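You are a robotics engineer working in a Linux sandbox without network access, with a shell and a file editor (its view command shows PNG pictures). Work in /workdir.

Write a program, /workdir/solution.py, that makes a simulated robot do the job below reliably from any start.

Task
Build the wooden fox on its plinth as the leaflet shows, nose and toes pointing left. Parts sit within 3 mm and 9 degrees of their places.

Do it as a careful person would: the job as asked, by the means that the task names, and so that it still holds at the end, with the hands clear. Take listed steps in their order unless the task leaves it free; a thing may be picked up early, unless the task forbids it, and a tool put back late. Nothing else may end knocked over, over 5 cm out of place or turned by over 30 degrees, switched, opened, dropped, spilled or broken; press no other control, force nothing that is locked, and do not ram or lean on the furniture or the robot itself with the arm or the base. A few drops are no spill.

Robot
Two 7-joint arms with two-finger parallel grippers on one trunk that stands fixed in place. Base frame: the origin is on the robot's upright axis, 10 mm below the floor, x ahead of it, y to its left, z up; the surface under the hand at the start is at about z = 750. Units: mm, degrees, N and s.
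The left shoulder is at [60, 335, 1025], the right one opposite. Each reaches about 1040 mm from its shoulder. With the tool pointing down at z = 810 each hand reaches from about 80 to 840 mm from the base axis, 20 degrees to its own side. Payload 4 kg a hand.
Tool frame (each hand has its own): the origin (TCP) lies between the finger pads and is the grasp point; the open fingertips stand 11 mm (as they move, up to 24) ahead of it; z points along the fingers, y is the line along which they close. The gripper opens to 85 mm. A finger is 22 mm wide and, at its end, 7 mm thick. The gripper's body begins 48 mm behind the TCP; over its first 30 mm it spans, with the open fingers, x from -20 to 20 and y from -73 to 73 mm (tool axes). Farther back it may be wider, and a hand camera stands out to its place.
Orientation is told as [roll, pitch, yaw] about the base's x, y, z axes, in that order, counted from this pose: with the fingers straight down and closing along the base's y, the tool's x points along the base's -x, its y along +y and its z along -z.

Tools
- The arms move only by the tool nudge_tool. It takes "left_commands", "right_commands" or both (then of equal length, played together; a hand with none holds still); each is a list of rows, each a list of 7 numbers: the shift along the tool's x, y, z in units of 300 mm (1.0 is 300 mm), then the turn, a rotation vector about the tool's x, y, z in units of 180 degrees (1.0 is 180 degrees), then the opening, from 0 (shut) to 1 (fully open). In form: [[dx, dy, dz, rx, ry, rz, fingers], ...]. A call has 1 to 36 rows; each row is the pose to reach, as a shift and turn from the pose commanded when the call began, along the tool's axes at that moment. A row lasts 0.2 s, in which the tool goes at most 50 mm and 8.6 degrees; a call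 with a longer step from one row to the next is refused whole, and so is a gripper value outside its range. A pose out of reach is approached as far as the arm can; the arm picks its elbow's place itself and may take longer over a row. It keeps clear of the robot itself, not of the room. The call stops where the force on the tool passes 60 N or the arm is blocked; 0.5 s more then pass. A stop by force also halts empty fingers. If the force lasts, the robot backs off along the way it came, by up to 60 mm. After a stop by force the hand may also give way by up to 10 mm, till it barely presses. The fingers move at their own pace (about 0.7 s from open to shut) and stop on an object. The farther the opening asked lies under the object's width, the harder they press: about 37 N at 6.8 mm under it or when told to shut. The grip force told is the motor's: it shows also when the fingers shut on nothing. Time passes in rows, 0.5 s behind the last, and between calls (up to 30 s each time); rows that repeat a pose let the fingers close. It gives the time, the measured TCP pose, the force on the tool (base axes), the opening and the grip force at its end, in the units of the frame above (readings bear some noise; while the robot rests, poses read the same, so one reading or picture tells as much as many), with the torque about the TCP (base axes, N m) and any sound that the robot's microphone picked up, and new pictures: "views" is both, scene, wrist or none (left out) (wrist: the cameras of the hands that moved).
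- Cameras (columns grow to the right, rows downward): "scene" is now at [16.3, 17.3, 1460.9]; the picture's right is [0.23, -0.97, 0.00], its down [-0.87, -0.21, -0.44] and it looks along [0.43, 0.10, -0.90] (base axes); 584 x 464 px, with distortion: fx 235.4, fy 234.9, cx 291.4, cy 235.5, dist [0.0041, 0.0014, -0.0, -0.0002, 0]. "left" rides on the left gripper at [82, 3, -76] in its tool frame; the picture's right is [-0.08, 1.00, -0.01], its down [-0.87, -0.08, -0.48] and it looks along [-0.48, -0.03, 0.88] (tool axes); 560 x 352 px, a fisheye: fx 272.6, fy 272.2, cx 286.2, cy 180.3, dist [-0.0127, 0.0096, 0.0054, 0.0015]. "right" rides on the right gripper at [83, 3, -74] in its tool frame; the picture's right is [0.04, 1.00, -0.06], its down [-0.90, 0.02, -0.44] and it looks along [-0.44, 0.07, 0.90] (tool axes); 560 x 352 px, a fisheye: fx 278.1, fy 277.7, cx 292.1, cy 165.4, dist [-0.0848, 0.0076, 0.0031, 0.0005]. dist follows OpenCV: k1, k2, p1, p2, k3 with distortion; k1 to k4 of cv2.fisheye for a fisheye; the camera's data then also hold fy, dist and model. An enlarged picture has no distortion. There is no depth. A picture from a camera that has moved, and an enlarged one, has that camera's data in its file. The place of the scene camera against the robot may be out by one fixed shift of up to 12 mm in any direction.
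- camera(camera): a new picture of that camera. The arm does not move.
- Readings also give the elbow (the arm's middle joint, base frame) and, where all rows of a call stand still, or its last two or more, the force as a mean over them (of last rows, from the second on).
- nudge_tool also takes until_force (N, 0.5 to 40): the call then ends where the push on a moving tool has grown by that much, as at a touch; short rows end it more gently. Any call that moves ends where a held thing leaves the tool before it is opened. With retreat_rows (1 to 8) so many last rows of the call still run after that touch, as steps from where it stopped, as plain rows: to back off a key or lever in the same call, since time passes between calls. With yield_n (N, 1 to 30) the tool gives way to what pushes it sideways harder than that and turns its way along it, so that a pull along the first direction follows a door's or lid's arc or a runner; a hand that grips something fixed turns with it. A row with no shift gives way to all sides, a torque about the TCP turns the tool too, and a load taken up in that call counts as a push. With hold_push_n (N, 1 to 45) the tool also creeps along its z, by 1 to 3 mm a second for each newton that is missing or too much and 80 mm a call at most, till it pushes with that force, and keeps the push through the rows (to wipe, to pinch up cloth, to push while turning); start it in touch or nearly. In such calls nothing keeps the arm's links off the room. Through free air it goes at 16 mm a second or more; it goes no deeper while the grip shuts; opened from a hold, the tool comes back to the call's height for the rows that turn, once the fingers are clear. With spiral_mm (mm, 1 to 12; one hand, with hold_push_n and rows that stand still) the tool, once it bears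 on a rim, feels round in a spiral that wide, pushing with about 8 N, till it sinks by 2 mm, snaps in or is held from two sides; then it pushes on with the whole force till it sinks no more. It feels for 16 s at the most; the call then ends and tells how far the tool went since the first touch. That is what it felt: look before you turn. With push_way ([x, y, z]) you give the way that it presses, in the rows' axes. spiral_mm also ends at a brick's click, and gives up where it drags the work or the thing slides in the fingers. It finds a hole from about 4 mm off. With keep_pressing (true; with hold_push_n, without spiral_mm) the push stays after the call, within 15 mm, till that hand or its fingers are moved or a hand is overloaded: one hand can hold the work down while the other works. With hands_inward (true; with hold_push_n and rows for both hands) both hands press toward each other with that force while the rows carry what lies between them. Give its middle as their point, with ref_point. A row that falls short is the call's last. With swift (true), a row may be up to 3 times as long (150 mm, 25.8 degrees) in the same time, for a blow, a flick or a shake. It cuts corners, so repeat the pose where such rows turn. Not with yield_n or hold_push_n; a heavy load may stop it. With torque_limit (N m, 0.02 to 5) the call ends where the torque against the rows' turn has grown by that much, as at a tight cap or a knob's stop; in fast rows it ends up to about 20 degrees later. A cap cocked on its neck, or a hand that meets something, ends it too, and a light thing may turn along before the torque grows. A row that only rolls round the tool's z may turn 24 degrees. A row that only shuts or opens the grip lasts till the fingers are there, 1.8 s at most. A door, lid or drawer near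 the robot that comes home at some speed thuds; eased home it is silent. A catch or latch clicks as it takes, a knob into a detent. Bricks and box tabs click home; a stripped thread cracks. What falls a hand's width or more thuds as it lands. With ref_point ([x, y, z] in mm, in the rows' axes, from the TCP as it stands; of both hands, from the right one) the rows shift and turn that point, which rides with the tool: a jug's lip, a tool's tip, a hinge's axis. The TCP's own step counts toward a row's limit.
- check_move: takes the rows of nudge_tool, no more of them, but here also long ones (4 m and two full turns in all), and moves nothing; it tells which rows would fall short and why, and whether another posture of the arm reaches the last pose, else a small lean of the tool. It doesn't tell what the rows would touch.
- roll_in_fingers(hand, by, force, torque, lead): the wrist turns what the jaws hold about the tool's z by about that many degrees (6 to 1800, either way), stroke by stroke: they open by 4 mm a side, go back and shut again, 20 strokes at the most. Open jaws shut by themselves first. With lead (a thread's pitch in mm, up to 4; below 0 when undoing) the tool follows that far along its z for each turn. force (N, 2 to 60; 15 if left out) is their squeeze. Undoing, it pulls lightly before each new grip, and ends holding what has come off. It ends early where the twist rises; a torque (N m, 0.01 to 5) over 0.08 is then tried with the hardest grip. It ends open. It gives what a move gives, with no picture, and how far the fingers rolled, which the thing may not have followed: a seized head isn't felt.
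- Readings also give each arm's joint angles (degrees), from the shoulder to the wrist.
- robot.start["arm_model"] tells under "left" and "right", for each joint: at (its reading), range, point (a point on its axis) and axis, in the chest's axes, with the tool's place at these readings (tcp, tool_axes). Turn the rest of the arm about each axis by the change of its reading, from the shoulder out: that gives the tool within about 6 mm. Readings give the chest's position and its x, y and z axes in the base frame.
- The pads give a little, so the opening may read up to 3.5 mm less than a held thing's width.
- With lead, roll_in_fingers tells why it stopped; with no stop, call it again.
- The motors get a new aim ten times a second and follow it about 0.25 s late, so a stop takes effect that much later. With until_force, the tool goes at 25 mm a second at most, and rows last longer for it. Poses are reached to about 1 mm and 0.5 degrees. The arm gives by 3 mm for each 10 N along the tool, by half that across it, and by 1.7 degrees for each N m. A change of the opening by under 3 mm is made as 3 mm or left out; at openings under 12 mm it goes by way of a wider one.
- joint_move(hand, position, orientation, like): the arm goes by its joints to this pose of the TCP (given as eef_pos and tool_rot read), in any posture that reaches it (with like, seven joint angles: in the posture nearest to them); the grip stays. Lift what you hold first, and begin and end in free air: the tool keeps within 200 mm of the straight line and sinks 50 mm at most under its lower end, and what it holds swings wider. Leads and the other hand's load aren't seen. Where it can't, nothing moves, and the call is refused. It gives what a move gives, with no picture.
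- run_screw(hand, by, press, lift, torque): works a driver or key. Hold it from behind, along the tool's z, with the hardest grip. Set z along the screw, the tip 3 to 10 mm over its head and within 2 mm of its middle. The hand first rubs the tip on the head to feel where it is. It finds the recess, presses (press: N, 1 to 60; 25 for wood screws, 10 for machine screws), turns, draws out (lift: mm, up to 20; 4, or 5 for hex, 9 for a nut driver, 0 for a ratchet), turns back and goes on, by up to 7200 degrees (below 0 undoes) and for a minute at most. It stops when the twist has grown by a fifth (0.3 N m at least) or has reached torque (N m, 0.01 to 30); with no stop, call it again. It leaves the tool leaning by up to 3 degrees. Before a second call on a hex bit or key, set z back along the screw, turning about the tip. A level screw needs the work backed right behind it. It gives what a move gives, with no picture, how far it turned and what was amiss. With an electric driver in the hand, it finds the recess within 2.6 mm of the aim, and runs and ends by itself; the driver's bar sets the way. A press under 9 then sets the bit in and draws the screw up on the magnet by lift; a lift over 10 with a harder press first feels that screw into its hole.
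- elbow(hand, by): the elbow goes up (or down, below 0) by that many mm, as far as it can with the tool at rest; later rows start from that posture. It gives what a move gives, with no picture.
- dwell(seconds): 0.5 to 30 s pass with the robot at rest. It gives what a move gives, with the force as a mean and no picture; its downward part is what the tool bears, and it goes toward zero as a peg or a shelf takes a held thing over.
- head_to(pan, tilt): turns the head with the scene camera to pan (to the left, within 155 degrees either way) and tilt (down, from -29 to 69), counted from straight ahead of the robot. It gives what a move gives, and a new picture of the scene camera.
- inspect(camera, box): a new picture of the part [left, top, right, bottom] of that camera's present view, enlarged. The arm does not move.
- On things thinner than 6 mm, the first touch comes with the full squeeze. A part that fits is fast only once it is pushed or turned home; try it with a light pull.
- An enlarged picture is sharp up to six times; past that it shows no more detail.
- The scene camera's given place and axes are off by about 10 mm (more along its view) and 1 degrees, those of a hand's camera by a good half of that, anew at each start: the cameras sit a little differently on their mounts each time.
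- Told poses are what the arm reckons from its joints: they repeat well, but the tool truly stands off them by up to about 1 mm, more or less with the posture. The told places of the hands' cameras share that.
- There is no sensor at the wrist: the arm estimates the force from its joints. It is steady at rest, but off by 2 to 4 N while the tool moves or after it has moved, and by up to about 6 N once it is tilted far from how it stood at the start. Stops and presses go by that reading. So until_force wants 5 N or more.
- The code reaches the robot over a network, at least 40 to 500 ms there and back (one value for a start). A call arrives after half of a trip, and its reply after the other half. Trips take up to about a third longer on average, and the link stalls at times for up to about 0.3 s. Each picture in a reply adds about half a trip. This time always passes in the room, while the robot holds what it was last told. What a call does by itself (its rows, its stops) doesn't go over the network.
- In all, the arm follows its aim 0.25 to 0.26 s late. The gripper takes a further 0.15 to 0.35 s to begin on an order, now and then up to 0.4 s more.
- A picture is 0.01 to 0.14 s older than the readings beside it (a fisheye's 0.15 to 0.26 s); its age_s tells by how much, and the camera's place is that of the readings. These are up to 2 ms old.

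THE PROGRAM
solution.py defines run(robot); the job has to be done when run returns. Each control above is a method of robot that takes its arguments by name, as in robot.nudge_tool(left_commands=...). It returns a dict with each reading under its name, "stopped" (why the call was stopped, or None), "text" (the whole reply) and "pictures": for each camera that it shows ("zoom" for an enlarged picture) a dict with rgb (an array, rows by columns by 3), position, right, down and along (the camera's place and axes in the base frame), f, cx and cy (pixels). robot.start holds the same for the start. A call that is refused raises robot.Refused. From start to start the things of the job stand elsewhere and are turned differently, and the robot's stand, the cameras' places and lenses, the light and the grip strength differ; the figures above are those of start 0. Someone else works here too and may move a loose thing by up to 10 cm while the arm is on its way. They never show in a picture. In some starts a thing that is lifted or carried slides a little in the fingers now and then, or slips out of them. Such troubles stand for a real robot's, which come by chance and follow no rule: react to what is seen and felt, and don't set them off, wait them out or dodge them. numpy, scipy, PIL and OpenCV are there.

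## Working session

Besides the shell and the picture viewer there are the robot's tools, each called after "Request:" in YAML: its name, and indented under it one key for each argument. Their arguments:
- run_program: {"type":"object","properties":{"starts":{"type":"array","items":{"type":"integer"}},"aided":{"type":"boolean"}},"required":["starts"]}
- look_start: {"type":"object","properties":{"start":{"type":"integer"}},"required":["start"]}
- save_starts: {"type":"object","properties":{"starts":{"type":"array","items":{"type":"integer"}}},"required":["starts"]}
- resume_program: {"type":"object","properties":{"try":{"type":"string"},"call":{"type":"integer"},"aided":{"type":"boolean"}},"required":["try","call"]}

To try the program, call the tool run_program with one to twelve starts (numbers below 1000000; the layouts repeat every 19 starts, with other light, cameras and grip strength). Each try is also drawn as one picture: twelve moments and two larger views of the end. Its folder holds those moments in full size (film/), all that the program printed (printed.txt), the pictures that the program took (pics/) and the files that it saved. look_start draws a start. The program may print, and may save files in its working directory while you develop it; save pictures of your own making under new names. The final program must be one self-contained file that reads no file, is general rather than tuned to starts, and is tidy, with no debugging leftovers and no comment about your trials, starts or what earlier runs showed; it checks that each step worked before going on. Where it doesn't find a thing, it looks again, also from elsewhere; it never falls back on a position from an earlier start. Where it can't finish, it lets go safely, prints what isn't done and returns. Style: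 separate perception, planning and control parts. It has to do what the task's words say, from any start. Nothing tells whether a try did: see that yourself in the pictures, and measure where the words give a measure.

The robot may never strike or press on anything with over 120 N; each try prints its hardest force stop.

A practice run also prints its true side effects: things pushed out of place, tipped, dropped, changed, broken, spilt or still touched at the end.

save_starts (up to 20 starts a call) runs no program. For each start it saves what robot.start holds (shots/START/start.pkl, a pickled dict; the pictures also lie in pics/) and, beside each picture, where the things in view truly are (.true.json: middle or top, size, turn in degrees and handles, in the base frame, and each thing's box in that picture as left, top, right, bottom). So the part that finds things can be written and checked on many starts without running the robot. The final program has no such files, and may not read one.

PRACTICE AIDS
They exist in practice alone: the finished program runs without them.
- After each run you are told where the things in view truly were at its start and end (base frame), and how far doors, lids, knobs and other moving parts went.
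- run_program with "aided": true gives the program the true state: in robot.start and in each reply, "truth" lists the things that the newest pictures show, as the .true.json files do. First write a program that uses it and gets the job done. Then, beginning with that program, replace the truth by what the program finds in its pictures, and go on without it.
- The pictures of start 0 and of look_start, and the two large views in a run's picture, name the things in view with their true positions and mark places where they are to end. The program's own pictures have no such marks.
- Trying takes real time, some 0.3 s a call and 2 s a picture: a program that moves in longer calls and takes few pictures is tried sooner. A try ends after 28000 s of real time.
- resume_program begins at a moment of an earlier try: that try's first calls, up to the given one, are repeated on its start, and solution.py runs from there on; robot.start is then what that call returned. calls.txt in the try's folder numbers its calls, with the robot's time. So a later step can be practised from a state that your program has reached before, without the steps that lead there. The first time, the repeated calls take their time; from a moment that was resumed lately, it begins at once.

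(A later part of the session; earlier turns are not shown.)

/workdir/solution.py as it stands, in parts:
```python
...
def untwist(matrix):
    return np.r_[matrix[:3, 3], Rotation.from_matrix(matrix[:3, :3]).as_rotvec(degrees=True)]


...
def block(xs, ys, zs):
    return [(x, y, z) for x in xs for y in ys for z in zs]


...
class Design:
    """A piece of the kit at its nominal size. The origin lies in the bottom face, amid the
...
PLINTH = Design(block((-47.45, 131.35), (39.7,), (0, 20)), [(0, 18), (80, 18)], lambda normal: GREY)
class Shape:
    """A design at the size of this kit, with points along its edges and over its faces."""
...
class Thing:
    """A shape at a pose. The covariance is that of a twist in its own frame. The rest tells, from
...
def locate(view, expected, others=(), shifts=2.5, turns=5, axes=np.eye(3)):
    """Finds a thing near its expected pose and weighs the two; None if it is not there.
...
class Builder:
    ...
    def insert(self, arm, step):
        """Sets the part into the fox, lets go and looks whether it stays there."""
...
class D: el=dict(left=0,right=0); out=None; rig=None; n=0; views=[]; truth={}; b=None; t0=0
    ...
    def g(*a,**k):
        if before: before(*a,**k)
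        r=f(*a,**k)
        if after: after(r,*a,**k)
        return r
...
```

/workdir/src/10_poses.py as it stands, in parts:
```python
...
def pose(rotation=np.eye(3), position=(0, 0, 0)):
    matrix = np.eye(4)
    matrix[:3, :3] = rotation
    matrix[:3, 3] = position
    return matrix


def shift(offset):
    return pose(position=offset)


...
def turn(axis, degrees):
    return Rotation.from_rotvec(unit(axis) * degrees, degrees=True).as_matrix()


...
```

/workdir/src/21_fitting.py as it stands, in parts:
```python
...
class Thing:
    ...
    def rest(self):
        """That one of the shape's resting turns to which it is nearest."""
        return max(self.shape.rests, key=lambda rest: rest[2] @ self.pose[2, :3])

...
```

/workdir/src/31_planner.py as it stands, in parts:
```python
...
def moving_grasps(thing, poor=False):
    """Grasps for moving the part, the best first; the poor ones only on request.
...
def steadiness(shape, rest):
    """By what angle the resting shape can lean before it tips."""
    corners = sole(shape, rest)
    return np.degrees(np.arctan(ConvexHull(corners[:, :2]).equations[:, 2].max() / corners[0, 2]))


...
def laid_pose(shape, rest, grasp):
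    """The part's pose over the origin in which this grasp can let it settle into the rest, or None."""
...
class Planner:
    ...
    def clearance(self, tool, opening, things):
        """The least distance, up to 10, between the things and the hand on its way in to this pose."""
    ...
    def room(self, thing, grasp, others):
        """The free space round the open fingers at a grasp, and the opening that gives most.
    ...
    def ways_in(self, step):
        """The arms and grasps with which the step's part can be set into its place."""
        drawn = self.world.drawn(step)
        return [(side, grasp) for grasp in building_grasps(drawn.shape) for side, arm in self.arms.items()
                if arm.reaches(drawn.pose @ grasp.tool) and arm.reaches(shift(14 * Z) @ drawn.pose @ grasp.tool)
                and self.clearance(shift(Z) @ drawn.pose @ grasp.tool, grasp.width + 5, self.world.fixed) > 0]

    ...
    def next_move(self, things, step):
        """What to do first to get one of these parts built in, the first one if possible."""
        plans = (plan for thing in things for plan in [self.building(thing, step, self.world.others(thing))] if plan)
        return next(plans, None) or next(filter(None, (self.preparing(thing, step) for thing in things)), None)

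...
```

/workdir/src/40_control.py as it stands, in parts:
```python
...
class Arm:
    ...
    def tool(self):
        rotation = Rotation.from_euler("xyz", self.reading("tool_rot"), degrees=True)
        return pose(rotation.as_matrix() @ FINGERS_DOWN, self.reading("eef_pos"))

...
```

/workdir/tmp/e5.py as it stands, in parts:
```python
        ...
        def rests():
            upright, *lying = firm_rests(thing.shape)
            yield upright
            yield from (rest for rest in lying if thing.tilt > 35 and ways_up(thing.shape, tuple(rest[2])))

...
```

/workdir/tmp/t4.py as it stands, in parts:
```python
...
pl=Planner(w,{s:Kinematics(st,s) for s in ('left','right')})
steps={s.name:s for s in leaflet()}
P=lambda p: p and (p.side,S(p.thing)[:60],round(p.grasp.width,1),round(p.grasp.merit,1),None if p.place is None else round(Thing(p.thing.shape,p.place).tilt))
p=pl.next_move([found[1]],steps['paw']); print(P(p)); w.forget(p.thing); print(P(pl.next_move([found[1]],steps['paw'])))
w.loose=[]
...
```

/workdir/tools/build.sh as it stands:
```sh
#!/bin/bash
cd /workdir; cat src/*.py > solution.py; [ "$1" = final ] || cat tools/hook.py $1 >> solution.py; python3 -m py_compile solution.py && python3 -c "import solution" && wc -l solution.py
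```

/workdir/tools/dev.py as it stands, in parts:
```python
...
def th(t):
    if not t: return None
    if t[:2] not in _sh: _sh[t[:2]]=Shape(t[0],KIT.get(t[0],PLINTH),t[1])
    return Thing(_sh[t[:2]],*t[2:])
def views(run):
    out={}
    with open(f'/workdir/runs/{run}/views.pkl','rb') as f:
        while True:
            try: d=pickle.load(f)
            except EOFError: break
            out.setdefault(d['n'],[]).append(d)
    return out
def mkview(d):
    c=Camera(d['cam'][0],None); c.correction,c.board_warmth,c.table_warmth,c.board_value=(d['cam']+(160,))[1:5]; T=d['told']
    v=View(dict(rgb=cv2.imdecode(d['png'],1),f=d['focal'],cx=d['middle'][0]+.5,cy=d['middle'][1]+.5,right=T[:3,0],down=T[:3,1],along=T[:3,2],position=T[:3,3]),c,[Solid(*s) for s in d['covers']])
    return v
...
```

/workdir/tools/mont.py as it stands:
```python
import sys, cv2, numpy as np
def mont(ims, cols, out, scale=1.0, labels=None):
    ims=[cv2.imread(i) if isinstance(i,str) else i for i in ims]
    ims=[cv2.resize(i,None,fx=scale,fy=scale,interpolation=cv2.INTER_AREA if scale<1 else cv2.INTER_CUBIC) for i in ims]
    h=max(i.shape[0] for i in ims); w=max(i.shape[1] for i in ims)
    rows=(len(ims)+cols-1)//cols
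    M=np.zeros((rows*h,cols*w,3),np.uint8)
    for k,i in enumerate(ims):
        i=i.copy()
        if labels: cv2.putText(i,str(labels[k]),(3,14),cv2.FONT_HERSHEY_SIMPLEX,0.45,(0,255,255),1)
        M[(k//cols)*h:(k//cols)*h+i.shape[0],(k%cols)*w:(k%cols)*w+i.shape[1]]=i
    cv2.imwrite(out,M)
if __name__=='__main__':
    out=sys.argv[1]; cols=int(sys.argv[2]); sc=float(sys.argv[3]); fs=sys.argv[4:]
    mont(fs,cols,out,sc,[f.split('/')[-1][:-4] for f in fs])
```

```bash
cd /workdir && cat src/11_solids.py
```

```text
ORANGE, WHITE, BLACK, WOOD, GREY, BLUE = range(6)


@dataclass
class Solid:
    """A convex body: its corners and its faces' planes, whose normals point outward."""
    corners: np.ndarray
    planes: np.ndarray

    @classmethod
    def around(cls, corners):
        corners = np.array(corners, float)
        return cls(corners, np.unique(ConvexHull(corners).equations.round(5), axis=0))

    def at(self, place):
        return Solid(apply(place, self.corners), self.planes @ inv(place))

    def grown(self, margin):
        return Solid(self.corners, self.planes - [0, 0, 0, margin])

    def distance(self, points):
        """How far the points lie outside at least; below 0 inside."""
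        return (points @ self.planes[:, :3].T + self.planes[:, 3]).max(axis=-1)

    def hides(self, points, eye):
        near = points @ self.planes[:, :3].T + self.planes[:, 3] + 0.1
        change = self.planes[:, :3] @ eye + self.planes[:, 3] + 0.1 - near
        crossing = -near / np.where(change == 0, 1e-12, change)
        enters = np.where(change < 0, crossing, 0).max(axis=1, initial=0)
        return enters < np.where(change >= 0, crossing, 1).min(axis=1, initial=1)


def block(xs, ys, zs):
    return [(x, y, z) for x in xs for y in ys for z in zs]


def ring(z, front, rear, half_width, cut, side_cut=None):
    """One side of a rectangular cross-section with cut corners."""
    narrow = half_width - (side_cut or cut)
    return [(front, narrow, z), (front + cut, half_width, z), (rear - cut, half_width, z), (rear, narrow, z)]


@dataclass
class Design:
    """A piece of the kit at its nominal size. The origin lies in the bottom face, amid the
    sockets; x points to the fox's tail and z up. Corners and tenons are mirrored in y."""
    corners: list
    tenons: tuple = ()
    paint: object = lambda normal: ORANGE
    reversible: bool = False


TENON = block((-5.04, 5.04), (-3.54, 3.54), (0, 6)) + block((-3.62, 3.62), (-2.12, 2.12), (8,))

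KIT = {
    "paw": Design(
        ring(0, -18, 7.9, 8, 3.1) + ring(24, -7.9, 7.9, 8, 2.1) + [(-18, 4.2, 7), (-14.9, 8, 6.7)],
        [(0, 0)], lambda normal: BLACK),
    "foreleg": Design(
        ring(0, -8.4, 8.4, 8, 2.2) + ring(28, -11, 11, 8.5, 2) + block((-11, 11), (4.5,), (16.5,)),
        [(0, 0)], reversible=True),
    "thigh": Design(
        ring(0, -9, 9, 8, 2.1) + ring(28, -17, 12.9, 8.5, 3) + [(-17.9, 4.5, 15.9)], [(0, 0)]),
    "chest": Design(
        ring(0, -17, 40.4, 26, 3) + ring(24, -24.9, 41.4, 24, 8.1) + block((-15, 27), (27,), (13,))
        + [(-29, 8, 13)], [(-10, 0), (24, 0)],
        lambda normal: WHITE if normal[0] < -0.5 or (normal[2] < 0 and normal[0] < 0.1) else ORANGE),
    "haunch": Design(
        ring(0, -36, 15, 26, 3.2) + ring(24, -37.5, 24, 24, 8) + block((-27.5, 16), (27,), (12.9,))
        + [(25.9, 10, 12.8)], [(-20, 0), (10, 0)]),
    "back": Design(
        ring(0, -33.9, 33.9, 22.9, 4) + ring(9.9, -33.9, 33.9, 21.9, 11.9, 8)
        + [(0, 9, 18), (-24, 0, 19), (24, 0, 19)], reversible=True),
    "neck": Design(
        ring(0, -15, 16, 17, 5) + ring(24, -20, 12, 16, 5) + block((-9, 3), (18,), (12,))
        + [(-21, 4, 12)], [(-4, 0)], lambda normal: ORANGE if normal[0] > 0.2 else WHITE),
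    "head": Design(
        ring(0, -17, 14, 16, 6) + ring(28, -13, 11.1, 22, 3) + block((-8, 9), (26,), (9, 18.9))
        + [(18, 0, 14.8), (-46.3, 1, 6.1), (-46.3, 1, 10.5), (-43.4, 3.2, 4.7), (-43.4, 3.2, 10.5)],
        [(-1, 13)],
        lambda normal: WHITE if normal[2] < (-0.03 if normal[0] > 0 else -0.3) else ORANGE),
    "ear": Design(
        ring(0, -8, 8, 8.5, 1.7) + ring(10.9, -8, 8, 8.5, 1.7, 4) + [(0, 0, 31.8)],
        paint=lambda normal: BLACK if normal[2] > 0.25 else ORANGE, reversible=True),
    "tail": Design(
        ring(0, -12.9, 14.1, 12, 4) + ring(40, -5, 25, 16, 6) + block((1, 12), (17,), (21.8,))
        + [(23, 5, 21.8)], [(10, 0)]),
    "tip": Design(
        ring(0, -14.9, 14.9, 15.9, 6) + [(-11, 5.2, 11.7), (-1.8, 15, 11.7), (7, 15, 11.7),
                                         (16, 5.2, 11.7), (12.1, 0, 39.3)], paint=lambda normal: WHITE),
}

PLINTH = Design(block((-47.45, 131.35), (39.7,), (0, 20)), [(0, 18), (80, 18)], lambda normal: GREY)


class Shape:
    """A design at the size of this kit, with points along its edges and over its faces."""

    def __init__(self, name, design, scale=1.0):
        self.name, self.scale, self.reversible = name, scale, design.reversible
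        side = np.array(design.corners, float)
        body = np.unique(np.vstack([side, side * [1, -1, 1]]), axis=0) * scale
        self.height = body[:, 2].max()
        feet = sorted({(x * scale, s * y * scale, self.height) for x, y in design.tenons for s in (1, -1)})
        self.solids = [Solid.around(body)] + [Solid.around(np.array(TENON) * scale + f) for f in feet]
        self.corners = np.vstack([solid.corners for solid in self.solids])
        paints = [design.paint] + [lambda normal: WOOD] * len(feet)
        hulls = [ConvexHull(solid.corners) for solid in self.solids]
        self.centre = self._centre_of_mass(hulls[0])
        self.radius = norm(self.corners - self.centre, axis=1).max()
        self._sample_edges(hulls, paints)
        self._sample_faces(hulls, paints)
        self.skin = np.vstack([self.corners, self.edge_points, self.face_points])
        self.rests = self._resting_turns()

    @staticmethod
    def _centre_of_mass(hull):
        inside = hull.points.mean(axis=0)
        triangles = hull.points[hull.simplices] - inside
        return inside + np.average(triangles.sum(axis=1) / 4, axis=0, weights=abs(np.linalg.det(triangles)))

    def _sample_edges(self, hulls, paints):
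        self.spacing = np.clip(self.radius / 20, 1.0, 2.5)
        points, normals, colours = [], [], []
        for hull, paint in zip(hulls, paints):
            for face, corner in np.argwhere(hull.neighbors > np.arange(len(hull.neighbors))[:, None]):
                pair = hull.equations[[face, hull.neighbors[face, corner]], :3]
                a, b = hull.points[np.delete(hull.simplices[face], corner)]
                count = int(norm(b - a) / self.spacing) if angle_between(*pair) > 2 else 0
                points += [a + (b - a) * (k + 0.5) / count for k in range(count)]
                normals += [pair] * count
                colours += [[paint(pair[0]), paint(pair[1])]] * count
        self.edge_points, self.edge_normals, self.edge_paints = map(np.array, (points, normals, colours))

    def _sample_faces(self, hulls, paints, count=720):
        triangles = np.vstack([hull.points[hull.simplices] for hull in hulls])
        normals = np.vstack([hull.equations[:, :3] for hull in hulls])
        colours = np.array([paint(n) for hull, paint in zip(hulls, paints) for n in hull.equations[:, :3]])
        areas = norm(np.cross(triangles[:, 1] - triangles[:, 0], triangles[:, 2] - triangles[:, 0]), axis=1) / 2
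        chance = np.random.default_rng(0)
        faces = chance.choice(len(areas), 8 * count, p=areas / areas.sum())
        points = np.einsum("ij,ijk->ik", chance.dirichlet((1, 1, 1), len(faces)), triangles[faces])
        # Farthest-point order: every leading part of the list covers the surface evenly.
        chosen, nearest = [], np.full(len(points), np.inf)
        for _ in range(count):
            chosen.append(nearest.argmax())
            nearest = np.minimum(nearest, ((points - points[chosen[-1]]) ** 2).sum(axis=1))
        self.face_points = points[chosen]
        self.face_normals, self.face_paints = normals[faces[chosen]], colours[faces[chosen]]
        self.area = areas.sum()

    def _resting_turns(self):
        """One rotation for each face on which the piece can rest, the upright one first."""
        hull = Solid.around(self.corners)
        downs = [-Z]
        for normal, depth in zip(hull.planes[:, :3], hull.planes @ np.r_[self.centre, 1]):
            stable = hull.distance(self.centre - depth * normal) < 1e-3
            if stable and min(angle_between(normal, down) for down in downs) > 8:
                downs.append(normal)
        return [turn_between(down, -Z) for down in downs]


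def fingertip(width):
    """How far the fingertips stand ahead of the TCP at this opening."""
    return np.interp(width, (0, 15, 25, 40, 55, 70, 85), (23.5, 23.8, 23.6, 22, 19.4, 15.7, 10.4))


@lru_cache(maxsize=None)
def hand_solids(width):
    """The hand in the tool frame: pads, finger backs, links, palm, camera and wrist."""
    tip, half = fingertip(width), width / 2
    pad = (block((-11, 11), (half, half + 7), (tip - 40, tip - 4))
           + block((-9.7, 9.7), (half, half + 7), (tip - 1.3,)) + block((-7, 7), (half, half + 7), (tip,)))
    back = (block((-8, 8), (half + 5, half + 13), (tip - 40, tip - 10))
            + block((-8, 8), (half + 5, half + 11), (tip - 5,)))
    link = (block((-13, 13), (half, half + 15), (tip - 38,))
            + block((-20, 20), (half / 2, half + 32), (tip - 54,)) + block((-20, 20), (0, 73), (-50, -80)))
    fingers = [np.array(piece) * [1, side, 1] for piece in (pad, back, link) for side in (1, -1)]
    palm = block((-40, 40), (-50, 50), (-150, -78)) + block((-57,), (-27, 27), (-122, -68))
    camera = block((40, 108), (-25, 25), (-115, -58))
    wrist = block((-50, 50), (-50, 50), (-360, -140)) + block((80,), (-48, 48), (-190, -135))
    return [Solid.around(corners) for corners in fingers + [palm, camera, wrist]]


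PAD_CORNERS = 2 * len(hand_solids(0)[0].corners)


def hand_corners(tool, opening):
    return apply(tool, np.vstack([solid.corners for solid in hand_solids(round(opening))]))
```

```bash
cd /workdir && cat tmp/t8.py; cat tools/dev.py; cat > tmp/t11.py <<'E'
import sys; sys.path.insert(0,'tools')
from dev import *
import solution
from multiprocessing import Pool
def job(run):
    vs=views(run); out=[]
    for n in sorted(vs):
        for d in vs[n]:
            if d['kind']=='locate' and d['guess'][0]=='plinth' and d['args'][0]==(1.5,2) and d['result']:
                v=mkview(d); g=th(d['guess']); o=[th(x) for x in d['others']]; r=[]
                for des in (PLINTH,Design(block((-47.9,130.9),(39.7,),(0,20)),PLINTH.tenons,PLINTH.paint)):
                    g2=copy(g); g2=Thing(Shape('plinth',des,g.shape.scale),g.pose,g.covariance)
                    t=locate(v,g2,o,1.5,2); r.append((untwist(inv(g.pose)@t.pose)[0],t.edges) if t else (np.nan,np.nan))
                out.append(np.ravel(r))
    return run,np.nanmean(out,axis=0).round(2)
for r in Pool(2).map(job,sys.argv[1:]): print(*r)
E
python3 tmp/t11.py 020_start{12,17,10,18}
```

```text
import sys; sys.path.insert(0,'tools')
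from dev import *
def job(run):
    out=[]
    for n,ds in views(run).items():
        for d in ds:
            if d['kind']=='locate' and d['guess'][0] in sys.argv[1].split(','):
                if run=='018_start18' and n>600: continue
                g=th(d['guess']); old=th(d['result']); a,k=d['args']
                r=locate(mkview(d),g,[th(x) for x in d['others']],*a,**k)
                out.append((old and old.edges,r and r.edges,(old is None)!=(r is None) or (r and gap(old.pose,r.pose)[0]>0.8) or (r and r.edges<0.55),f"{run} {n} {'hand' if len(a)==3 else ''} {S(old)} -> {r and (untwist(inv(g.pose)@r.pose).round(1),S(r)[-17:])}"))
    return out
from multiprocessing import Pool
res=sum(Pool(2).map(job,sys.argv[2:]),[])
print('\n'.join(r[3] for r in res if r[2])); print(np.percentile([r[:2] for r in res if r[0] and r[1]],[5,25,50],axis=0))
"""loads src/ as one namespace for offline work"""
import glob,sys,pickle,time,json
sys.path.insert(0,'/workdir/tools')
from mont import mont
for _f in sorted(glob.glob('/workdir/src/*.py')): exec(compile(open(_f).read(),_f,'exec'))
np.set_printoptions(precision=2,suppress=True,linewidth=200)
def draw(view,things,others=(),gamma=0.7,text=True,r=8):
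    im=np.ascontiguousarray((255*(view.rgb[...,::-1].clip(0,255)/255)**gamma).astype(np.uint8))
    for t in things:
        o=Outline(view,t,in_the_way(view.covers+solids_of([x for x in others if x is not t]),t,view.eye))
        for q in o.pixels: cv2.circle(im,(int(q[0]*8),int(q[1]*8)),r,(0,255,0),-1,cv2.LINE_AA,3)
        if text and len(o.pixels): cv2.putText(im,f'{t.shape.name} {t.match:.2f}',(int(o.pixels[:,0].min()),max(30,int(o.pixels[:,1].min())-4)),0,0.55,(255,0,255),2)
    return im
def fk(st,side,q):
    m=st['arm_model'][side]; T=pose(np.array(st['chest axes']).T,st['chest position']); pts=[]
    for p,a,q0,qq in zip(m['point'],m['axis'],m['at'],q):
        pts.append(apply(T,p)); T=T@pose(turn(np.array(a),qq-q0),p)@shift(-np.array(p))
    return T@pose(np.array(m['tool_axes']).T,m['tcp']),np.array(pts)
_sh={}
def th(t):
    if not t: return None
    if t[:2] not in _sh: _sh[t[:2]]=Shape(t[0],KIT.get(t[0],PLINTH),t[1])
    return Thing(_sh[t[:2]],*t[2:])
def views(run):
    out={}
    with open(f'/workdir/runs/{run}/views.pkl','rb') as f:
        while True:
            try: d=pickle.load(f)
            except EOFError: break
            out.setdefault(d['n'],[]).append(d)
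    return out
def mkview(d):
    c=Camera(d['cam'][0],None); c.correction,c.board_warmth,c.table_warmth,c.board_value=(d['cam']+(160,))[1:5]; T=d['told']
    v=View(dict(rgb=cv2.imdecode(d['png'],1),f=d['focal'],cx=d['middle'][0]+.5,cy=d['middle'][1]+.5,right=T[:3,0],down=T[:3,1],along=T[:3,2],position=T[:3,3]),c,[Solid(*s) for s in d['covers']])
    return v
def mkbench(d):
    b=Bench.__new__(Bench); b.__dict__.update(d['bench']); b.plinth=th(b.plinth); return b
def S(t): return f"{t.shape.name}@{t.pose[:3,3].round(1)} yaw {np.degrees(np.arctan2(t.pose[1,0],t.pose[0,0])):.1f} tilt {t.tilt:.1f} m{t.edges:.2f} p{t.paint:.2f} s{t.seen:.2f}" if t else 'None'
020_start12 [0.16 0.92 0.48 0.94]
020_start17 [-0.38  0.82 -0.12  0.83]
020_start10 [-0.21  0.89  0.11  0.92]
020_start18 [-0.31  0.88 -0.08  0.87]
```

```bash
cd /workdir && sed -i 's/(-47.45, 131.35)/(-48, 130.8)/' src/11_solids.py && tools/build.sh && for a in "50 480 -400" "10 500 250" "130 450 100"; do echo $a; python3 tmp/t4.py $a 2>&1 | grep "X\|(4"; done
```

```text
2073 solution.py
50 480 -400
chest 84:('X', [1]) 84:('X', [2]) 94:1 94:1 86:1 105:1 160:2 180:2 160:2 105:1 86:1 88:1
tail 101:2 96:1 96:1 93:2 93:1 150:('X', [6]) 150:('X', [7]) 93:2 77:1 150:2 150:('X', [11]) 77:1 93:1 145:2 77:1 77:1 68:1
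tip 130:2 126:1 126:1 119:3 119:(4, [5, 5, 6, 3, 0]) 103:3 103:3 98:1 85:1
10 500 250
chest 84:('X', [1]) 84:('X', [2]) 94:1 94:1 86:1 105:1 160:2 180:2 160:2 105:1 86:1 88:1
130 450 100
paw 119:('X', [1]) 111:('X', [2]) 111:('X', [3]) 90:('X', [4]) 180:('X', [5]) 90:('X', [6]) 90:('X', [7])
foreleg 81:('X', [1]) 85:('X', [2]) 85:('X', [3]) 85:('X', [4]) 85:('X', [5]) 89:('X', [6]) 180:('X', [7]) 89:('X', [8]) 85:('X', [9]) 85:('X', [10]) 85:('X', [11]) 85:('X', [12]) 81:('X', [13])
thigh 94:('X', [1]) 61:('X', [2]) 149:('X', [3]) 89:('X', [4]) 180:('X', [5]) 89:('X', [6]) 139:('X', [7]) 82:('X', [8])
back 90:1 96:1 174:('X', [3]) 174:('X', [4]) 96:1 90:1
neck 95:('X', [1]) 63:('X', [2]) 80:('X', [3]) 80:('X', [4]) 83:('X', [5]) 83:('X', [6]) 147:('X', [7]) 87:('X', [8]) 87:('X', [9]) 85:('X', [10]) 99:('X', [11]) 150:('X', [12]) 180:('X', [13]) 150:('X', [14]) 99:('X', [15]) 85:('X', [16]) 152:('X', [17]) 152:('X', [18]) 147:('X', [19]) 98:('X', [20]) 98:('X', [21]) 99:('X', [22])
head 103:3 103:3 90:2 90:2 149:('X', [5]) 90:2 114:1 131:2 131:3 114:2 90:1 137:2 118:1 90:2 90:2 75:1
ear 90:('X', [1]) 111:('X', [2]) 90:('X', [3]) 112:('X', [4]) 112:('X', [5]) 90:('X', [6]) 111:('X', [7]) 90:('X', [8])
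tail 101:('X', [1]) 96:('X', [2]) 96:('X', [3]) 93:('X', [4]) 93:('X', [5]) 150:('X', [6]) 150:('X', [7]) 93:('X', [8]) 77:('X', [9]) 150:('X', [10]) 150:2 77:('X', [12]) 93:('X', [13]) 145:2 77:('X', [15]) 77:('X', [16]) 68:('X', [17])
tip 130:('X', [1]) 126:('X', [2]) 126:('X', [3]) 119:('X', [4]) 119:('X', [5]) 103:('X', [6]) 103:('X', [7]) 98:('X', [8]) 85:('X', [9])
```

```bash
cd /workdir && cat > tmp/t12.py <<'E'
exec(open('tmp/t4.py').read().split("p=pl.next_move([found")[0])
w.loose=[]
s=w.shapes[sys.argv[1]]; rest=s.rests[int(sys.argv[2])]
def put(R,xy): return Thing(s,pose(R,[*xy,b.height-((s.corners-s.centre)@R[2]).min()])@shift(-s.centre))
t=put(turn(Z,10)@rest,(500,250)); w.loose=[t]
print(rest[2],steadiness(s,rest))
gs=moving_grasps(t,True); print(len(gs))
for g in gs[:14]:
    T=t.pose@g.tool
    print(round(g.width,1),round(g.merit,1),g.tool[:3,1],T[:3,2],pl.room(t,g,[]),round(pl.clearance(T,min(g.width+14,85),[t]),1),[k for k,r in enumerate(s.rests) if laid_pose(s,r,g) is not None])
print([(k,r[2].round(2)) for k,r in enumerate(s.rests)])
print(pl.ways_in(steps[sys.argv[1]])[:1])
E
python3 tmp/t12.py chest 1 | cut -c1-420
```

```text
[0.82 0.57 0.1 ] 0.9945575311026412
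4
35.3 -5.9 [ 0.04 -0.23  0.97] [-0.42  0.27 -0.87] (-10.0, np.float64(49.29950575782281)) -10 [1, 2, 3, 4, 10]
35.3 -5.9 [-0.04  0.23 -0.97] [-0.42  0.27 -0.87] (-10.0, np.float64(49.29950575782281)) -10 [1, 2, 3, 4, 5, 6]
35.0 -7.4 [ 0.2  -0.11 -0.97] [ 0.27 -0.42 -0.87] (7.0, np.float64(48.99506464501841)) 5.2 [1, 3, 5, 6]
35.0 -7.4 [-0.2   0.11  0.97] [ 0.27 -0.42 -0.87] (7.0, np.float64(48.9950646450184)) 5.2 [1, 3, 5, 6]
[(0, array([0., 0., 1.])), (1, array([0.82, 0.57, 0.1 ])), (2, array([ 0.82, -0.57,  0.1 ])), (3, array([ 0.71,  0.71, -0.08])), (4, array([ 0.71, -0.71, -0.08])), (5, array([-0.  ,  1.  ,  0.08])), (6, array([ 0.  ,  0.96, -0.26])), (7, array([-0.  ,  0.34, -0.94])), (8, array([-0.,  0., -1.])), (9, array([-0.  , -0.34, -0.94])), (10, array([-0.  , -0.96, -0.26])), (11, array([-0.  , -1.  ,  0.08])), (12, array([-1.
[('left', Grasp(tool=array([[-1.  ,  0.  ,  0.  ,  4.15],
       [ 0.  ,  1.  ,  0.  ,  0.  ],
       [ 0.  ,  0.  , -1.  , 22.26],
       [ 0.  ,  0.  ,  0.  ,  1.  ]]), width=np.float64(56.03180429279881), merit=0.0, flush=np.False_))]
```

```bash
cd /workdir && cat src/20_views.py src/21_fitting.py
```

```text
# ======================================================================================
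# Perception
# ======================================================================================

def ramp(values, low, high):
    return np.clip((values - low) / (high - low), 0, 1)


def warmth(rgb):
    return np.log((rgb[..., 0] + 6.0) / (rgb[..., 2] + 6.0))


def told_frame(picture):
    axes = np.array([picture["right"], picture["down"], picture["along"]]).T
    return pose(Rotation.from_matrix(axes).as_matrix(), picture["position"])


class Camera:
    """What is known of one camera: its lens, the error of its told pose and its colour cast."""

    def __init__(self, name, picture):
        self.name, self.lens = name, picture
        self.correction = np.eye(4)
        self.board_warmth, self.table_warmth, self.board_value = -0.3, 0.3, 0

    def box_around(self, points):
        """The box of the whole picture that holds these points of the camera's frame, or None."""
        lens = self.lens
        matrix = np.array([[lens["f"], 0, lens["cx"]], [0, lens.get("fy", lens["f"]), lens["cy"]], [0, 0, 1]])
        model = cv2.fisheye if lens.get("model") == "fisheye" else cv2
        points = np.maximum(points, [-np.inf, -np.inf, 1])[:, None]
        distortion = np.array(lens.get("dist", np.zeros(4)), float)
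        pixels = model.projectPoints(points, np.zeros(3), np.zeros(3), matrix, distortion)[0][:, 0]
        low = np.maximum(pixels.min(axis=0), 0).astype(int)
        high = np.minimum(pixels.max(axis=0), lens["rgb"].shape[1::-1]).astype(int)
        return low.tolist() + high.tolist() if (high - low).min() > 24 else None


class View:
    """A picture without distortion, and the solids of the robot that may stand in it."""

    def __init__(self, picture, camera, covers=()):
        self.camera, self.covers = camera, list(covers)
        self.told = told_frame(picture)
        self.focal = picture["f"]
        self.middle = np.array([picture["cx"], picture["cy"]]) - 0.5
        self.rgb = cv2.GaussianBlur(picture["rgb"].astype(np.float32), (0, 0), 0.6)
        self.size = np.array(self.rgb.shape[1::-1])

    @property
    def frame(self):
        return self.told @ self.camera.correction

    @property
    def eye(self):
        return self.frame[:3, 3]

    def project(self, points):
        local = apply(inv(self.frame), points)
        return local[..., :2] / np.maximum(local[..., 2:], 1) * self.focal + self.middle

    def on_plane(self, pixels, height):
        """Where the lines of sight through these pixels meet a level plane."""
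        rays = (np.asarray(pixels) - self.middle) / self.focal @ self.frame[:3, :2].T + self.frame[:3, 2]
        return self.eye + rays * (height - self.eye[2]) / np.minimum(rays[..., 2:], -1e-3)

    def pixel_size(self, point):
        return max(apply(inv(self.frame), point)[2], 1) / self.focal

    def inside(self, pixels, border=2):
        return ((pixels > border) & (pixels < self.size - 1 - border)).all(axis=-1)

    def silhouette(self, solids):
        mask = np.zeros(self.rgb.shape[:2], np.uint8)
        for solid in solids:
            pixels = self.project(solid.corners).clip(-2e4, 2e4).round().astype(np.int32)
            cv2.fillConvexPoly(mask, cv2.convexHull(pixels), 1)
        return mask

    @cached_property
    def paints(self):
        """For each pixel, how well it agrees with each paint, from 0 to 1."""
        smooth = cv2.GaussianBlur(self.rgb, (0, 0), 0.8)
        board, table = self.camera.board_warmth, self.camera.table_warmth
        tone = (warmth(smooth) - board) / (table - board)
        heat = warmth(smooth) - table
        value = smooth.max(axis=2)
        light = np.log((value + 6) / (max(np.percentile(value[::4, ::4], 75), 0.9 * self.camera.board_value) + 6))
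        black = ramp(light, -0.6, -1.0) * ramp(heat, 0.55, 0.2)
        orange = ramp(heat, 0.35, 0.65) * ramp(light, -2.3, -1.8)
        white = ramp(tone, 0.2, 0.35) * ramp(tone, 0.94, 0.82) * ramp(light, -0.9, -0.55)
        white = np.maximum(white, ramp(smooth.min(axis=2), 225, 245))
        wood = ramp(tone, 0.75, 1.0) * ramp(heat, 1.0, 0.6) * (1 - black)
        grey = ramp(tone, 0.9, 0.7) * np.maximum(ramp(tone, 0.1, 0.25), ramp(light, -0.3, -0.6))
        return np.dstack([orange, white, black, wood, grey, ramp(tone, 0.5, 0.2)]).astype(np.float32)

    @cached_property
    def lenient(self):
        """The view for things that are known to be there: warm or dim light does not rule white out."""
        view = copy(self)
        view.paints = self.paints.copy()
        view.paints[..., WHITE] = np.maximum(self.paints[..., WHITE], 1 - self.paints @ [1, 0, 0.5, 0, 0, 1])
        return view


def sample(image, pixels):
    return cv2.remap(image, pixels.astype(np.float32), None, cv2.INTER_LINEAR, borderMode=cv2.BORDER_REPLICATE)


@dataclass(eq=False)
class Thing:
    """A shape at a pose. The covariance is that of a twist in its own frame. The rest tells, from
    0 to 1, how well the last picture bore out its edges and its paint, and how much of it showed."""
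    shape: Shape
    pose: np.ndarray
    covariance: np.ndarray = None
    edges: float = 0.0
    paint: float = 0.0
    seen: float = 0.0

    @property
    def match(self):
        return self.edges * ramp(self.paint, 0.1, 0.75)

    @property
    def centre(self):
        return apply(self.pose, self.shape.centre)

    @property
    def corners(self):
        return apply(self.pose, self.shape.corners)

    @property
    def solids(self):
        return [solid.at(self.pose) for solid in self.shape.solids]

    @property
    def tilt(self):
        return angle_between(self.pose[:3, 2], Z)

    @property
    def rest(self):
        """That one of the shape's resting turns to which it is nearest."""
        return max(self.shape.rests, key=lambda rest: rest[2] @ self.pose[2, :3])

    def moved(self, motion):
        return Thing(self.shape, motion @ self.pose, self.covariance)

    def surroundings(self, margin):
        return (self.corners[:, None] + margin * np.vstack([np.eye(3), -np.eye(3)])).reshape(-1, 3)

    def spread(self, shifts, turns, axes=np.eye(3)):
        """The covariance for errors along and about the given axes, through the centre."""
        local = self.pose[:3, :3].T @ axes
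        lever = np.radians(np.cross(self.shape.centre, local.T).T)
        change = np.block([[local, lever], [np.zeros((3, 3)), local]])
        change = change * np.r_[np.broadcast_to(shifts, 3), np.broadcast_to(turns, 3)]
        return change @ change.T

    def unsure(self, shifts, turns, axes=np.eye(3)):
        return Thing(self.shape, self.pose, self.spread(shifts, turns, axes))


def solids_of(things):
    return [solid for thing in things for solid in thing.solids]


def assembly(base, riders):
    """The base and the things on it as one thing."""
    things = [thing.moved(inv(base.pose)) for thing in (base, *riders)]
    whole = copy(base.shape)
    whole.solids = solids_of(things)
    whole.corners = np.vstack([thing.corners for thing in things])
    whole.edge_points = np.vstack([apply(thing.pose, thing.shape.edge_points) for thing in things])[::2]
    whole.edge_normals = np.vstack([thing.shape.edge_normals @ thing.pose[:3, :3].T for thing in things])[::2]
    whole.edge_paints = np.vstack([thing.shape.edge_paints for thing in things])[::2]
    whole.face_points = np.vstack([apply(thing.pose, thing.shape.face_points) for thing in things])[::4]
    whole.face_normals = np.vstack([thing.shape.face_normals @ thing.pose[:3, :3].T for thing in things])[::4]
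    whole.face_paints = np.hstack([thing.shape.face_paints for thing in things])[::4]
    return Thing(whole, base.pose)


def in_the_way(solids, thing, eye):
    """Those solids that may stand between the eye and the thing."""
    line, found = thing.centre - eye, []
    for solid in solids:
        middle = solid.corners.mean(axis=0)
        share = np.clip((middle - eye) @ line / (line @ line), 0, 1)
        if norm(middle - eye - share * line) < norm(solid.corners - middle, axis=1).max() + thing.shape.radius:
            found.append(solid)
    return found


def unhidden(points, solids, eye):
    clear = np.ones(len(points), bool)
    for solid in solids:
        clear &= ~solid.hides(points, eye)
    return clear


class Outline:
    """The points of a thing's edges that a view shows, with the paints on their two sides."""

    def __init__(self, view, thing, covers):
        shape, eye = thing.shape, view.eye
        sight = unit(apply(inv(thing.pose), eye) - shape.edge_points)
        facing = np.einsum("ijk,ik->ij", shape.edge_normals, sight)
        rim = (facing.min(axis=1) <= 0) & (facing.max(axis=1) > 0)
        strong = rim | (shape.edge_paints[:, 0] != shape.edge_paints[:, 1])
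        along = np.cross(shape.edge_normals[:, 0], shape.edge_normals[:, 1])
        shading = np.where(shape.edge_paints[:, 0] == BLACK, 0.3, 0.7) * ramp(norm(along, axis=1), 0.25, 0.8)
        weight = np.where(strong, 1, shading)
        points = apply(thing.pose, shape.edge_points)
        kept = np.flatnonzero((rim | (facing.min(axis=1) > 0.15)) & (weight > 0))
        kept = kept[unhidden(points[kept], thing.solids, eye)]
        whole = weight[kept].sum()
        kept = kept[view.inside(view.project(points[kept]))]
        kept = kept[unhidden(points[kept], covers, eye)]

        front = facing[kept].argmax(axis=1)
        self.weight, self.rim, self.strong = weight[kept], rim[kept], strong[kept]
        self.seen = self.weight.sum() / max(whole, 1)
        self.inner, self.outer = shape.edge_paints[kept, front], shape.edge_paints[kept, 1 - front]
        self.pixels = view.project(points[kept])
        to_camera = inv(view.frame) @ thing.pose
        local = apply(to_camera, shape.edge_points[kept])
        across = np.cross(local, along[kept] @ to_camera[:3, :3].T) * (1 - 2 * front)[:, None]
        across /= norm(across[:, :2], axis=1, keepdims=True)
        self.normals = across[:, :2]
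        gain = across @ to_camera[:3, :3] * view.focal / local[:, 2:]
        self.jacobian = np.hstack([gain, np.radians(np.cross(shape.edge_points[kept], gain))])

    def candidates(self, view, reach, most=5):
        """The likeliest colour steps across each edge point: offsets in pixels, contrasts, scores."""
        steps = np.arange(-reach - 2, reach + 3, dtype=np.float32)
        normals = self.normals.astype(np.float32)[:, None]
        grid = self.pixels.astype(np.float32)[:, None] + normals * steps[:, None]
        aside = normals[..., ::-1] * np.float32([1.5, -1.5])
        profile = sum(sample(view.rgb, grid + side * aside) for side in (-1, 0, 1)) / 3
        difference = profile[:, 2:] - profile[:, :-2]
        change = np.sqrt(np.einsum("ijk,ijk->ij", difference, difference))
        before, peak, after = change[:, :-2], change[:, 1:-1], change[:, 2:]
        offsets = steps[2:-2] + (0.5 * (before - after) / np.minimum(before - 2 * peak + after, -1e-6)).clip(-1, 1)
        is_peak = (peak >= before) & (peak > after) & (peak > 0.3 * cv2.dilate(peak, np.ones((1, 7))))
        brightness = np.maximum(profile[:, 2:-2, 0], profile[:, 2:-2, 2]) + 30
        contrast = is_peak * np.maximum(peak - 3 * np.percentile(change[::4], 25), 0) / brightness
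        tints, rows = sample(view.paints, grid), np.arange(len(grid))
        inner = tints[rows, :-4, self.inner]
        outer = np.where(self.rim[:, None], 1 - tints[rows, 4:, self.inner], tints[rows, 4:, self.outer])
        scores = (contrast / (contrast + 0.08) * (0.1 + 0.9 * inner) * (0.35 + 0.65 * outer)) ** 2
        best = np.argpartition(-scores, most, axis=1)[:, :most]
        return [table[rows[:, None], best] for table in (offsets, contrast, scores)]


def paint_agreement(view, thing, covers):
    """The share of the thing's visible surface that shows the paint that it should have."""
    shape = thing.shape
    points = apply(thing.pose, shape.face_points)
    facing = np.einsum("ij,ij->i", shape.face_normals @ thing.pose[:3, :3].T, unit(view.eye - points))
    pixels = view.project(points)
    kept = np.flatnonzero((facing > 0) & view.inside(pixels))
    kept = kept[unhidden(points[kept], thing.solids + covers, view.eye)]
    columns, rows = pixels[kept].round().astype(int).T
    return view.paints[rows, columns, shape.face_paints[kept]] @ facing[kept] / max(facing[kept].sum(), 1)


GOOD_MATCH, LEAST_MATCH = 0.72, 0.55
TRIAL_STEPS = 1.2 * np.random.default_rng(0).standard_normal((400, 6))


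def fit(view, guess, others=()):
    """Moves the guess, within its covariance, till its edges lie on those of the picture."""
    covers = in_the_way(view.covers + solids_of(others), guess, view.eye)
    thing, outline = Thing(guess.shape, guess.pose), Outline(view, guess, covers)
    unseen = Thing(guess.shape, guess.pose, guess.covariance)
    if len(outline.weight) < 12:
        return unseen
    noise = np.hypot(0.1 / view.pixel_size(guess.centre), 0.3)
    doubt = np.sqrt(np.einsum("ij,jk,ik->i", outline.jacobian, guess.covariance, outline.jacobian).mean())
    prior, widest = inv(guess.covariance), np.clip(0.5 * doubt, 3 * noise, 25)
    for width in np.geomspace(widest, 2.5 * noise, 4):
        offsets, contrast, scores = outline.candidates(view, int(max(6, 5 * width)))
        weight = outline.weight * np.where(outline.strong, 1, 2.5 * noise / width) * guess.shape.spacing / 5
        moved, step = untwist(inv(guess.pose) @ thing.pose), np.zeros(6)
        if width == widest:
            trials = TRIAL_STEPS @ np.linalg.cholesky(guess.covariance).T
            misses = (offsets[::3] - (trials @ outline.jacobian[::3].T)[..., None].astype(np.float32)) / width
            step = trials[((np.sqrt(scores[::3]) / (1 + 2 * misses ** 2)).max(axis=2) @ weight[::3]).argmax()]
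        for narrowed in width * np.array([1, 0.9, 0.8, 0.7]):
            nearness = np.exp(-((offsets - (outline.jacobian @ step)[:, None]) / narrowed) ** 2 / 2)
            total = (scores * nearness).sum(axis=1) + 1e-12
            trust = weight * total / (total + 0.04) / max(noise, 0.3 * narrowed) ** 2
            information = prior + outline.jacobian.T @ (outline.jacobian * trust[:, None])
            pull = outline.jacobian.T @ (trust * (scores * nearness * offsets).sum(axis=1) / total)
            step = np.linalg.solve(information, pull - prior @ moved)
        thing.edges = np.average((ramp(contrast, 0, 0.04) * nearness).max(axis=1), weights=outline.weight)
        thing.pose = thing.pose @ twist(step)
        outline = Outline(view, thing, covers)
        if len(outline.weight) < 12:
            return unseen
    thing.covariance, thing.seen = inv(information), outline.seen
    thing.paint = paint_agreement(view, thing, covers)
    return thing


def search(view, guess, others=(), tries=8, enough=0.8):
    """The best of several fits, begun at poses scattered round the guess and round the best so far."""
    def refit(place, covariance):
        rough = fit(view, Thing(guess.shape, place, covariance), others)
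        return max(rough, fit(view, Thing(guess.shape, rough.pose, covariance / 9), others), key=lambda thing: thing.match)

    best = refit(guess.pose, guess.covariance)
    for count, step in enumerate(TRIAL_STEPS[:tries] @ np.linalg.cholesky(guess.covariance).T):
        if best.match > enough:
            break
        start, share = (guess, 0.7) if count % 2 else (best, 0.3)
        trial = refit(start.pose @ twist(share * step), share ** 2 * guess.covariance)
        best = max(best, trial, key=lambda thing: thing.match)
    return best


def locate(view, expected, others=(), shifts=2.5, turns=5, axes=np.eye(3)):
    """Finds a thing near its expected pose and weighs the two; None if it is not there.

    A clear sighting that the expected pose cannot account for stands alone: the thing has moved.
    """
    view = view.lenient
    thing = max((fit(view, Thing(expected.shape, expected.pose, factor * expected.covariance), others)
                 for factor in (6, 1)), key=lambda near: near.edges)
    if thing.edges < 0.8:
        far = search(view, expected.unsure(shifts, turns, axes), others, tries=6)
        thing = far if far.edges > max(thing.edges + 0.05, LEAST_MATCH) else thing
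    if thing.edges < 0.45 or thing.paint < 0.15 or thing.seen < 0.1:
        return None
    sight = turn_between(Z, thing.centre - view.eye)
    weakness = max(0.7 / thing.edges, 1) ** 4
    thing.covariance = weakness * (thing.covariance + thing.spread((0.15, 0.15, 0.7), 0.6, sight))
    miss = untwist(inv(expected.pose) @ thing.pose)
    sureness = inv(expected.covariance + thing.covariance)
    if miss @ sureness @ miss > 25:
        return thing if thing.edges > LEAST_MATCH else None
    gain = expected.covariance @ sureness
    thing.pose, thing.covariance = expected.pose @ twist(gain @ miss), gain @ thing.covariance
    return thing
```

```bash
cd /workdir && cat src/23_detect.py; cat src/*.py > tmp/all.py; python3 -m pyflakes tmp/all.py; awk 'length>120' tmp/all.py | wc -l; python3 - <<'E'
import re,ast,collections
s=open('/workdir/tmp/all.py').read(); c=collections.Counter(re.findall(r'\w+',s))
t=ast.parse(s); names=set()
for n in ast.walk(t):
    if isinstance(n,(ast.FunctionDef,ast.ClassDef)): names.add(n.name)
    if isinstance(n,ast.Name) and isinstance(n.ctx,ast.Store): names.add(n.id)
    if isinstance(n,ast.Attribute) and isinstance(n.ctx,ast.Store): names.add(n.attr)
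    if isinstance(n,ast.alias): names.add(n.asname or n.name)
print([n for n in names if c[n]<2])
E
```

```text
class Finder:
    """Explains the painted patches of one view by loose parts."""

    def __init__(self, view, shapes, bench, known, hints=()):
        self.view, self.shapes, self.bench = view, shapes, bench
        self.known, self.hints = [bench.plinth, *known], hints
        self.coarse = view.camera.name == "scene"
        self.pixel = view.pixel_size(view.on_plane(view.size / 2, bench.height))
        pixels = np.dstack(np.meshgrid(*map(np.arange, view.size)))
        off_table = bench.beyond_table(view.on_plane(pixels, bench.height - bench.THICKNESS)) > -3
        slab, *tenons = bench.plinth.solids
        top = Solid(slab.corners[slab.corners[:, 2] > bench.plinth.centre[2]], slab.planes)
        on_plinth = cv2.erode(view.silhouette([top]), self._disc(2)) > 0
        self.blind = (off_table | self._covered(view.covers, 5) | self._covered(solids_of(known) + tenons, 2.5)
                      | (self._covered([slab], 2.5) & ~on_plinth))
        self.paints = view.paints[..., :WOOD].copy()
        if (on_plinth & ~self.blind).any():
            value = view.rgb.max(axis=2)
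            light = value[on_plinth] / np.median(value[on_plinth & ~self.blind])
            self.paints[on_plinth, BLACK] *= ramp(light, 0.7, 0.5)
            self.paints[on_plinth, WHITE] *= ramp(light, 1.25, 1.45)

    def _disc(self, radius):
        return cv2.getStructuringElement(cv2.MORPH_ELLIPSE, (2 * int(round(radius / self.pixel)) + 1,) * 2)

    def _covered(self, solids, margin):
        return cv2.dilate(self.view.silhouette(solids), self._disc(margin)) > 0

    def parts(self):
        found = []
        open_pixels = self.paints.sum(axis=2) > 0.5
        for _ in range(30):
            patch = self._largest_patch(open_pixels & ~self.blind)
            if patch is None:
                break
            thing = self._explain(patch)
            explained = self._covered(thing.solids, 1.5) if thing else np.zeros_like(patch)
            if (explained & patch).sum() * self.pixel ** 2 < 60:
                open_pixels &= ~patch
                continue
            found.append(thing)
            self.known.append(thing)
            self.blind |= explained
        return found

    def _largest_patch(self, mask):
        mask = cv2.morphologyEx(mask.astype(np.uint8), cv2.MORPH_OPEN, self._disc(1.2))
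        _, labels, stats, _ = cv2.connectedComponentsWithStats(cv2.morphologyEx(mask, cv2.MORPH_CLOSE, self._disc(2)))
        areas = stats[1:, cv2.CC_STAT_AREA] * self.pixel ** 2
        return labels == areas.argmax() + 1 if areas.max(initial=0) > 100 else None

    def _explain(self, patch):
        """The part that best explains the patch, or one of the parts that make it up."""
        pixels = np.argwhere(patch)[:, ::-1]
        stride = max(int(5 / self.pixel), int(np.sqrt(len(pixels) / 120)))
        amounts = self.paints[patch].sum(axis=0)
        amounts += (cv2.dilate(patch.astype(np.uint8), np.ones((int(24 / self.pixel),) * 2)) & self.blind).sum()

        def merit(thing):
            if thing is None:
                return 0
            share = (self._covered(thing.solids, 1) & patch).sum() / len(pixels)
            return thing.match + 0.3 * share + 0.04 * (thing.tilt < 25) - (share < 0.03)

        def best_of(guesses):
            fits = sorted(map(self._fit, guesses), key=merit, reverse=True)[:3]
            return max([best] + [self._settled(thing) for thing in fits if thing.match > 0.3], key=merit)

        hints = [Thing(hint.shape, hint.pose) for hint in self.hints if (self.view.silhouette(hint.solids) & patch).any()]
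        middle, scattered, best = pixels.mean(axis=0)[None], pixels[(pixels % stride == 0).all(axis=1)], None
        for spots, most, guesses in ((middle, 7, hints), (scattered, 14, [])):
            spots = spots[self.view.inside(spots, 14 / self.pixel)]
            best = best_of(guesses + (self._proposals(spots, amounts, most) if len(spots) else []))
            best = best and best_of(self._look_alikes(best))
            if best and best.match > GOOD_MATCH:
                break
        return best if best and best.match > LEAST_MATCH - 0.05 * self.coarse and best.seen > 0.5 else None

    @staticmethod
    def _look_alikes(thing):
        """The part turned by quarters where it lies, and round its own axis too if it is not upright."""
        rolls = [(0, 90), (0, 270), *product((0, 90, 180, 270), [180])] * int(thing.tilt > 35)
        return [Thing(thing.shape, pose(turn(Z, yaw) @ thing.pose[:3, :3] @ turn(Z, roll), thing.centre)
                      @ shift(-thing.shape.centre)) for yaw, roll in [(0, 0), (90, 0), (180, 0), (270, 0), *rolls]]

    def _settled(self, thing):
        """The part resting flat on the ground, unless the picture speaks against that."""
        def at_height(rotation, ground):
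            height = ground - ((thing.shape.corners - thing.shape.centre) @ rotation[2]).min()
            centre = self.view.on_plane(self.view.project(thing.centre), height)
            return pose(rotation, centre) @ shift(-thing.shape.centre)

        rotation = thing.pose[:3, :3]
        level = turn_between(rotation @ thing.rest[2], Z) @ rotation
        flat = max((fit(self.view, Thing(thing.shape, at_height(level, ground)).unsure((1.5, 1.5, 0.4), (0.15, 0.15, 3)),
                        self.known) for ground in {self.bench.ground(thing.centre, margin) for margin in (-6, 6)}),
                   key=lambda fitted: fitted.match)
        if flat.match > thing.match - (0.15 if self.coarse else 0.05):
            return flat
        if self.coarse:
            thing.pose = at_height(rotation, self.bench.ground(thing.centre))
        return thing

    def _fit(self, guess):
        at_edge = abs(self.bench.beyond_board(guess.centre)) < guess.shape.radius
        guess = guess.unsure(3, 8) if at_edge else guess.unsure((2.5, 2.5, 1.5), (4, 4, 8))
        return fit(self.view, guess, self.known)

    def _turns(self, shape, at_edge):
        """The ways in which the shape may lie; over the board's edge it may also lean."""
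        yaws = Rotation.from_rotvec(np.outer(np.arange(0, 360, 12), Z), degrees=True).as_matrix()
        turns = [yaws @ rest for rest in shape.rests]
        if at_edge:
            turns += [turn(axis, lean) @ yaws for axis in self.bench.frame[:3, :2].T for lean in (-14, 14)]
        return np.vstack(turns)

    def _proposals(self, spots, amounts, most):
        """Rough poses, centred on the spots, whose painted surface covers most of the like paint."""
        view, ranked = self.view, []
        evidence = np.where(self.blind[..., None], 0, 2 * self.paints - 1)
        evidence = cv2.GaussianBlur(evidence, (0, 0), 1.2 / self.pixel)
        places = view.on_plane(spots, self.bench.height + 12)
        place = places.mean(axis=0)
        to_pixels = view.project(place + np.eye(3)) - view.project(place)
        sight = unit(view.eye - place)
        magnification = norm(np.cross(*to_pixels.T))
        for shape in self.shapes:
            turns = self._turns(shape, abs(self.bench.beyond_board(places)).min() < shape.radius)
            painted = np.flatnonzero(shape.face_paints[:200] < WOOD)
            paints = shape.face_paints[painted]
            weights = np.maximum(sight @ turns @ shape.face_normals[painted].T, 0) * shape.area / 200 * magnification
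            likely = (weights @ np.eye(WOOD)[paints] < 1.5 * amounts + 250 * magnification).all(axis=1)
            turns, weights = turns[likely], weights[likely]
            offsets = (shape.face_points[painted] - shape.centre) @ (turns.transpose(0, 2, 1) @ to_pixels)
            middles = np.einsum("ijk,ij->ik", offsets, weights) / weights.sum(axis=1)[:, None]
            offsets = (offsets - middles[:, None]).round().astype(np.int32)
            scores = np.zeros((len(turns), len(spots)))
            for k, (column, row) in enumerate(spots.round().astype(np.int32)):
                rows = (offsets[..., 1] + row).clip(0, view.size[1] - 1)
                columns = (offsets[..., 0] + column).clip(0, view.size[0] - 1)
                scores[:, k] = (evidence[rows, columns, paints] * weights).sum(axis=1)
            best = scores.max(axis=1) * np.where(turns[:, 2, 2] > 0.9, 1.15, 1)
            ranked += [(best[k], shape, turns[k], spots[scores[k].argmax()] - middles[k]) for k in np.argsort(-best)[:5 * most]]

        chosen = []
        for score, shape, rotation, pixel in sorted(ranked, key=lambda entry: -entry[0]):
            above_ground = -((shape.corners - shape.centre) @ rotation[2]).min()
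            ground = self.bench.ground(view.on_plane(pixel, self.bench.height + above_ground))
            thing = Thing(shape, pose(rotation, view.on_plane(pixel, ground + above_ground)) @ shift(-shape.centre))
            alike = [gap(other.pose, thing.pose)[1] for other in chosen if other.shape is shape]
            if score > 30 * magnification and len(chosen) < most and len(alike) < most / 2 and min(alike, default=180) > 25:
                chosen.append(thing)
        return chosen

11
['BLUE', 'run', 'grown']
python3.13: No module named pyflakes
```

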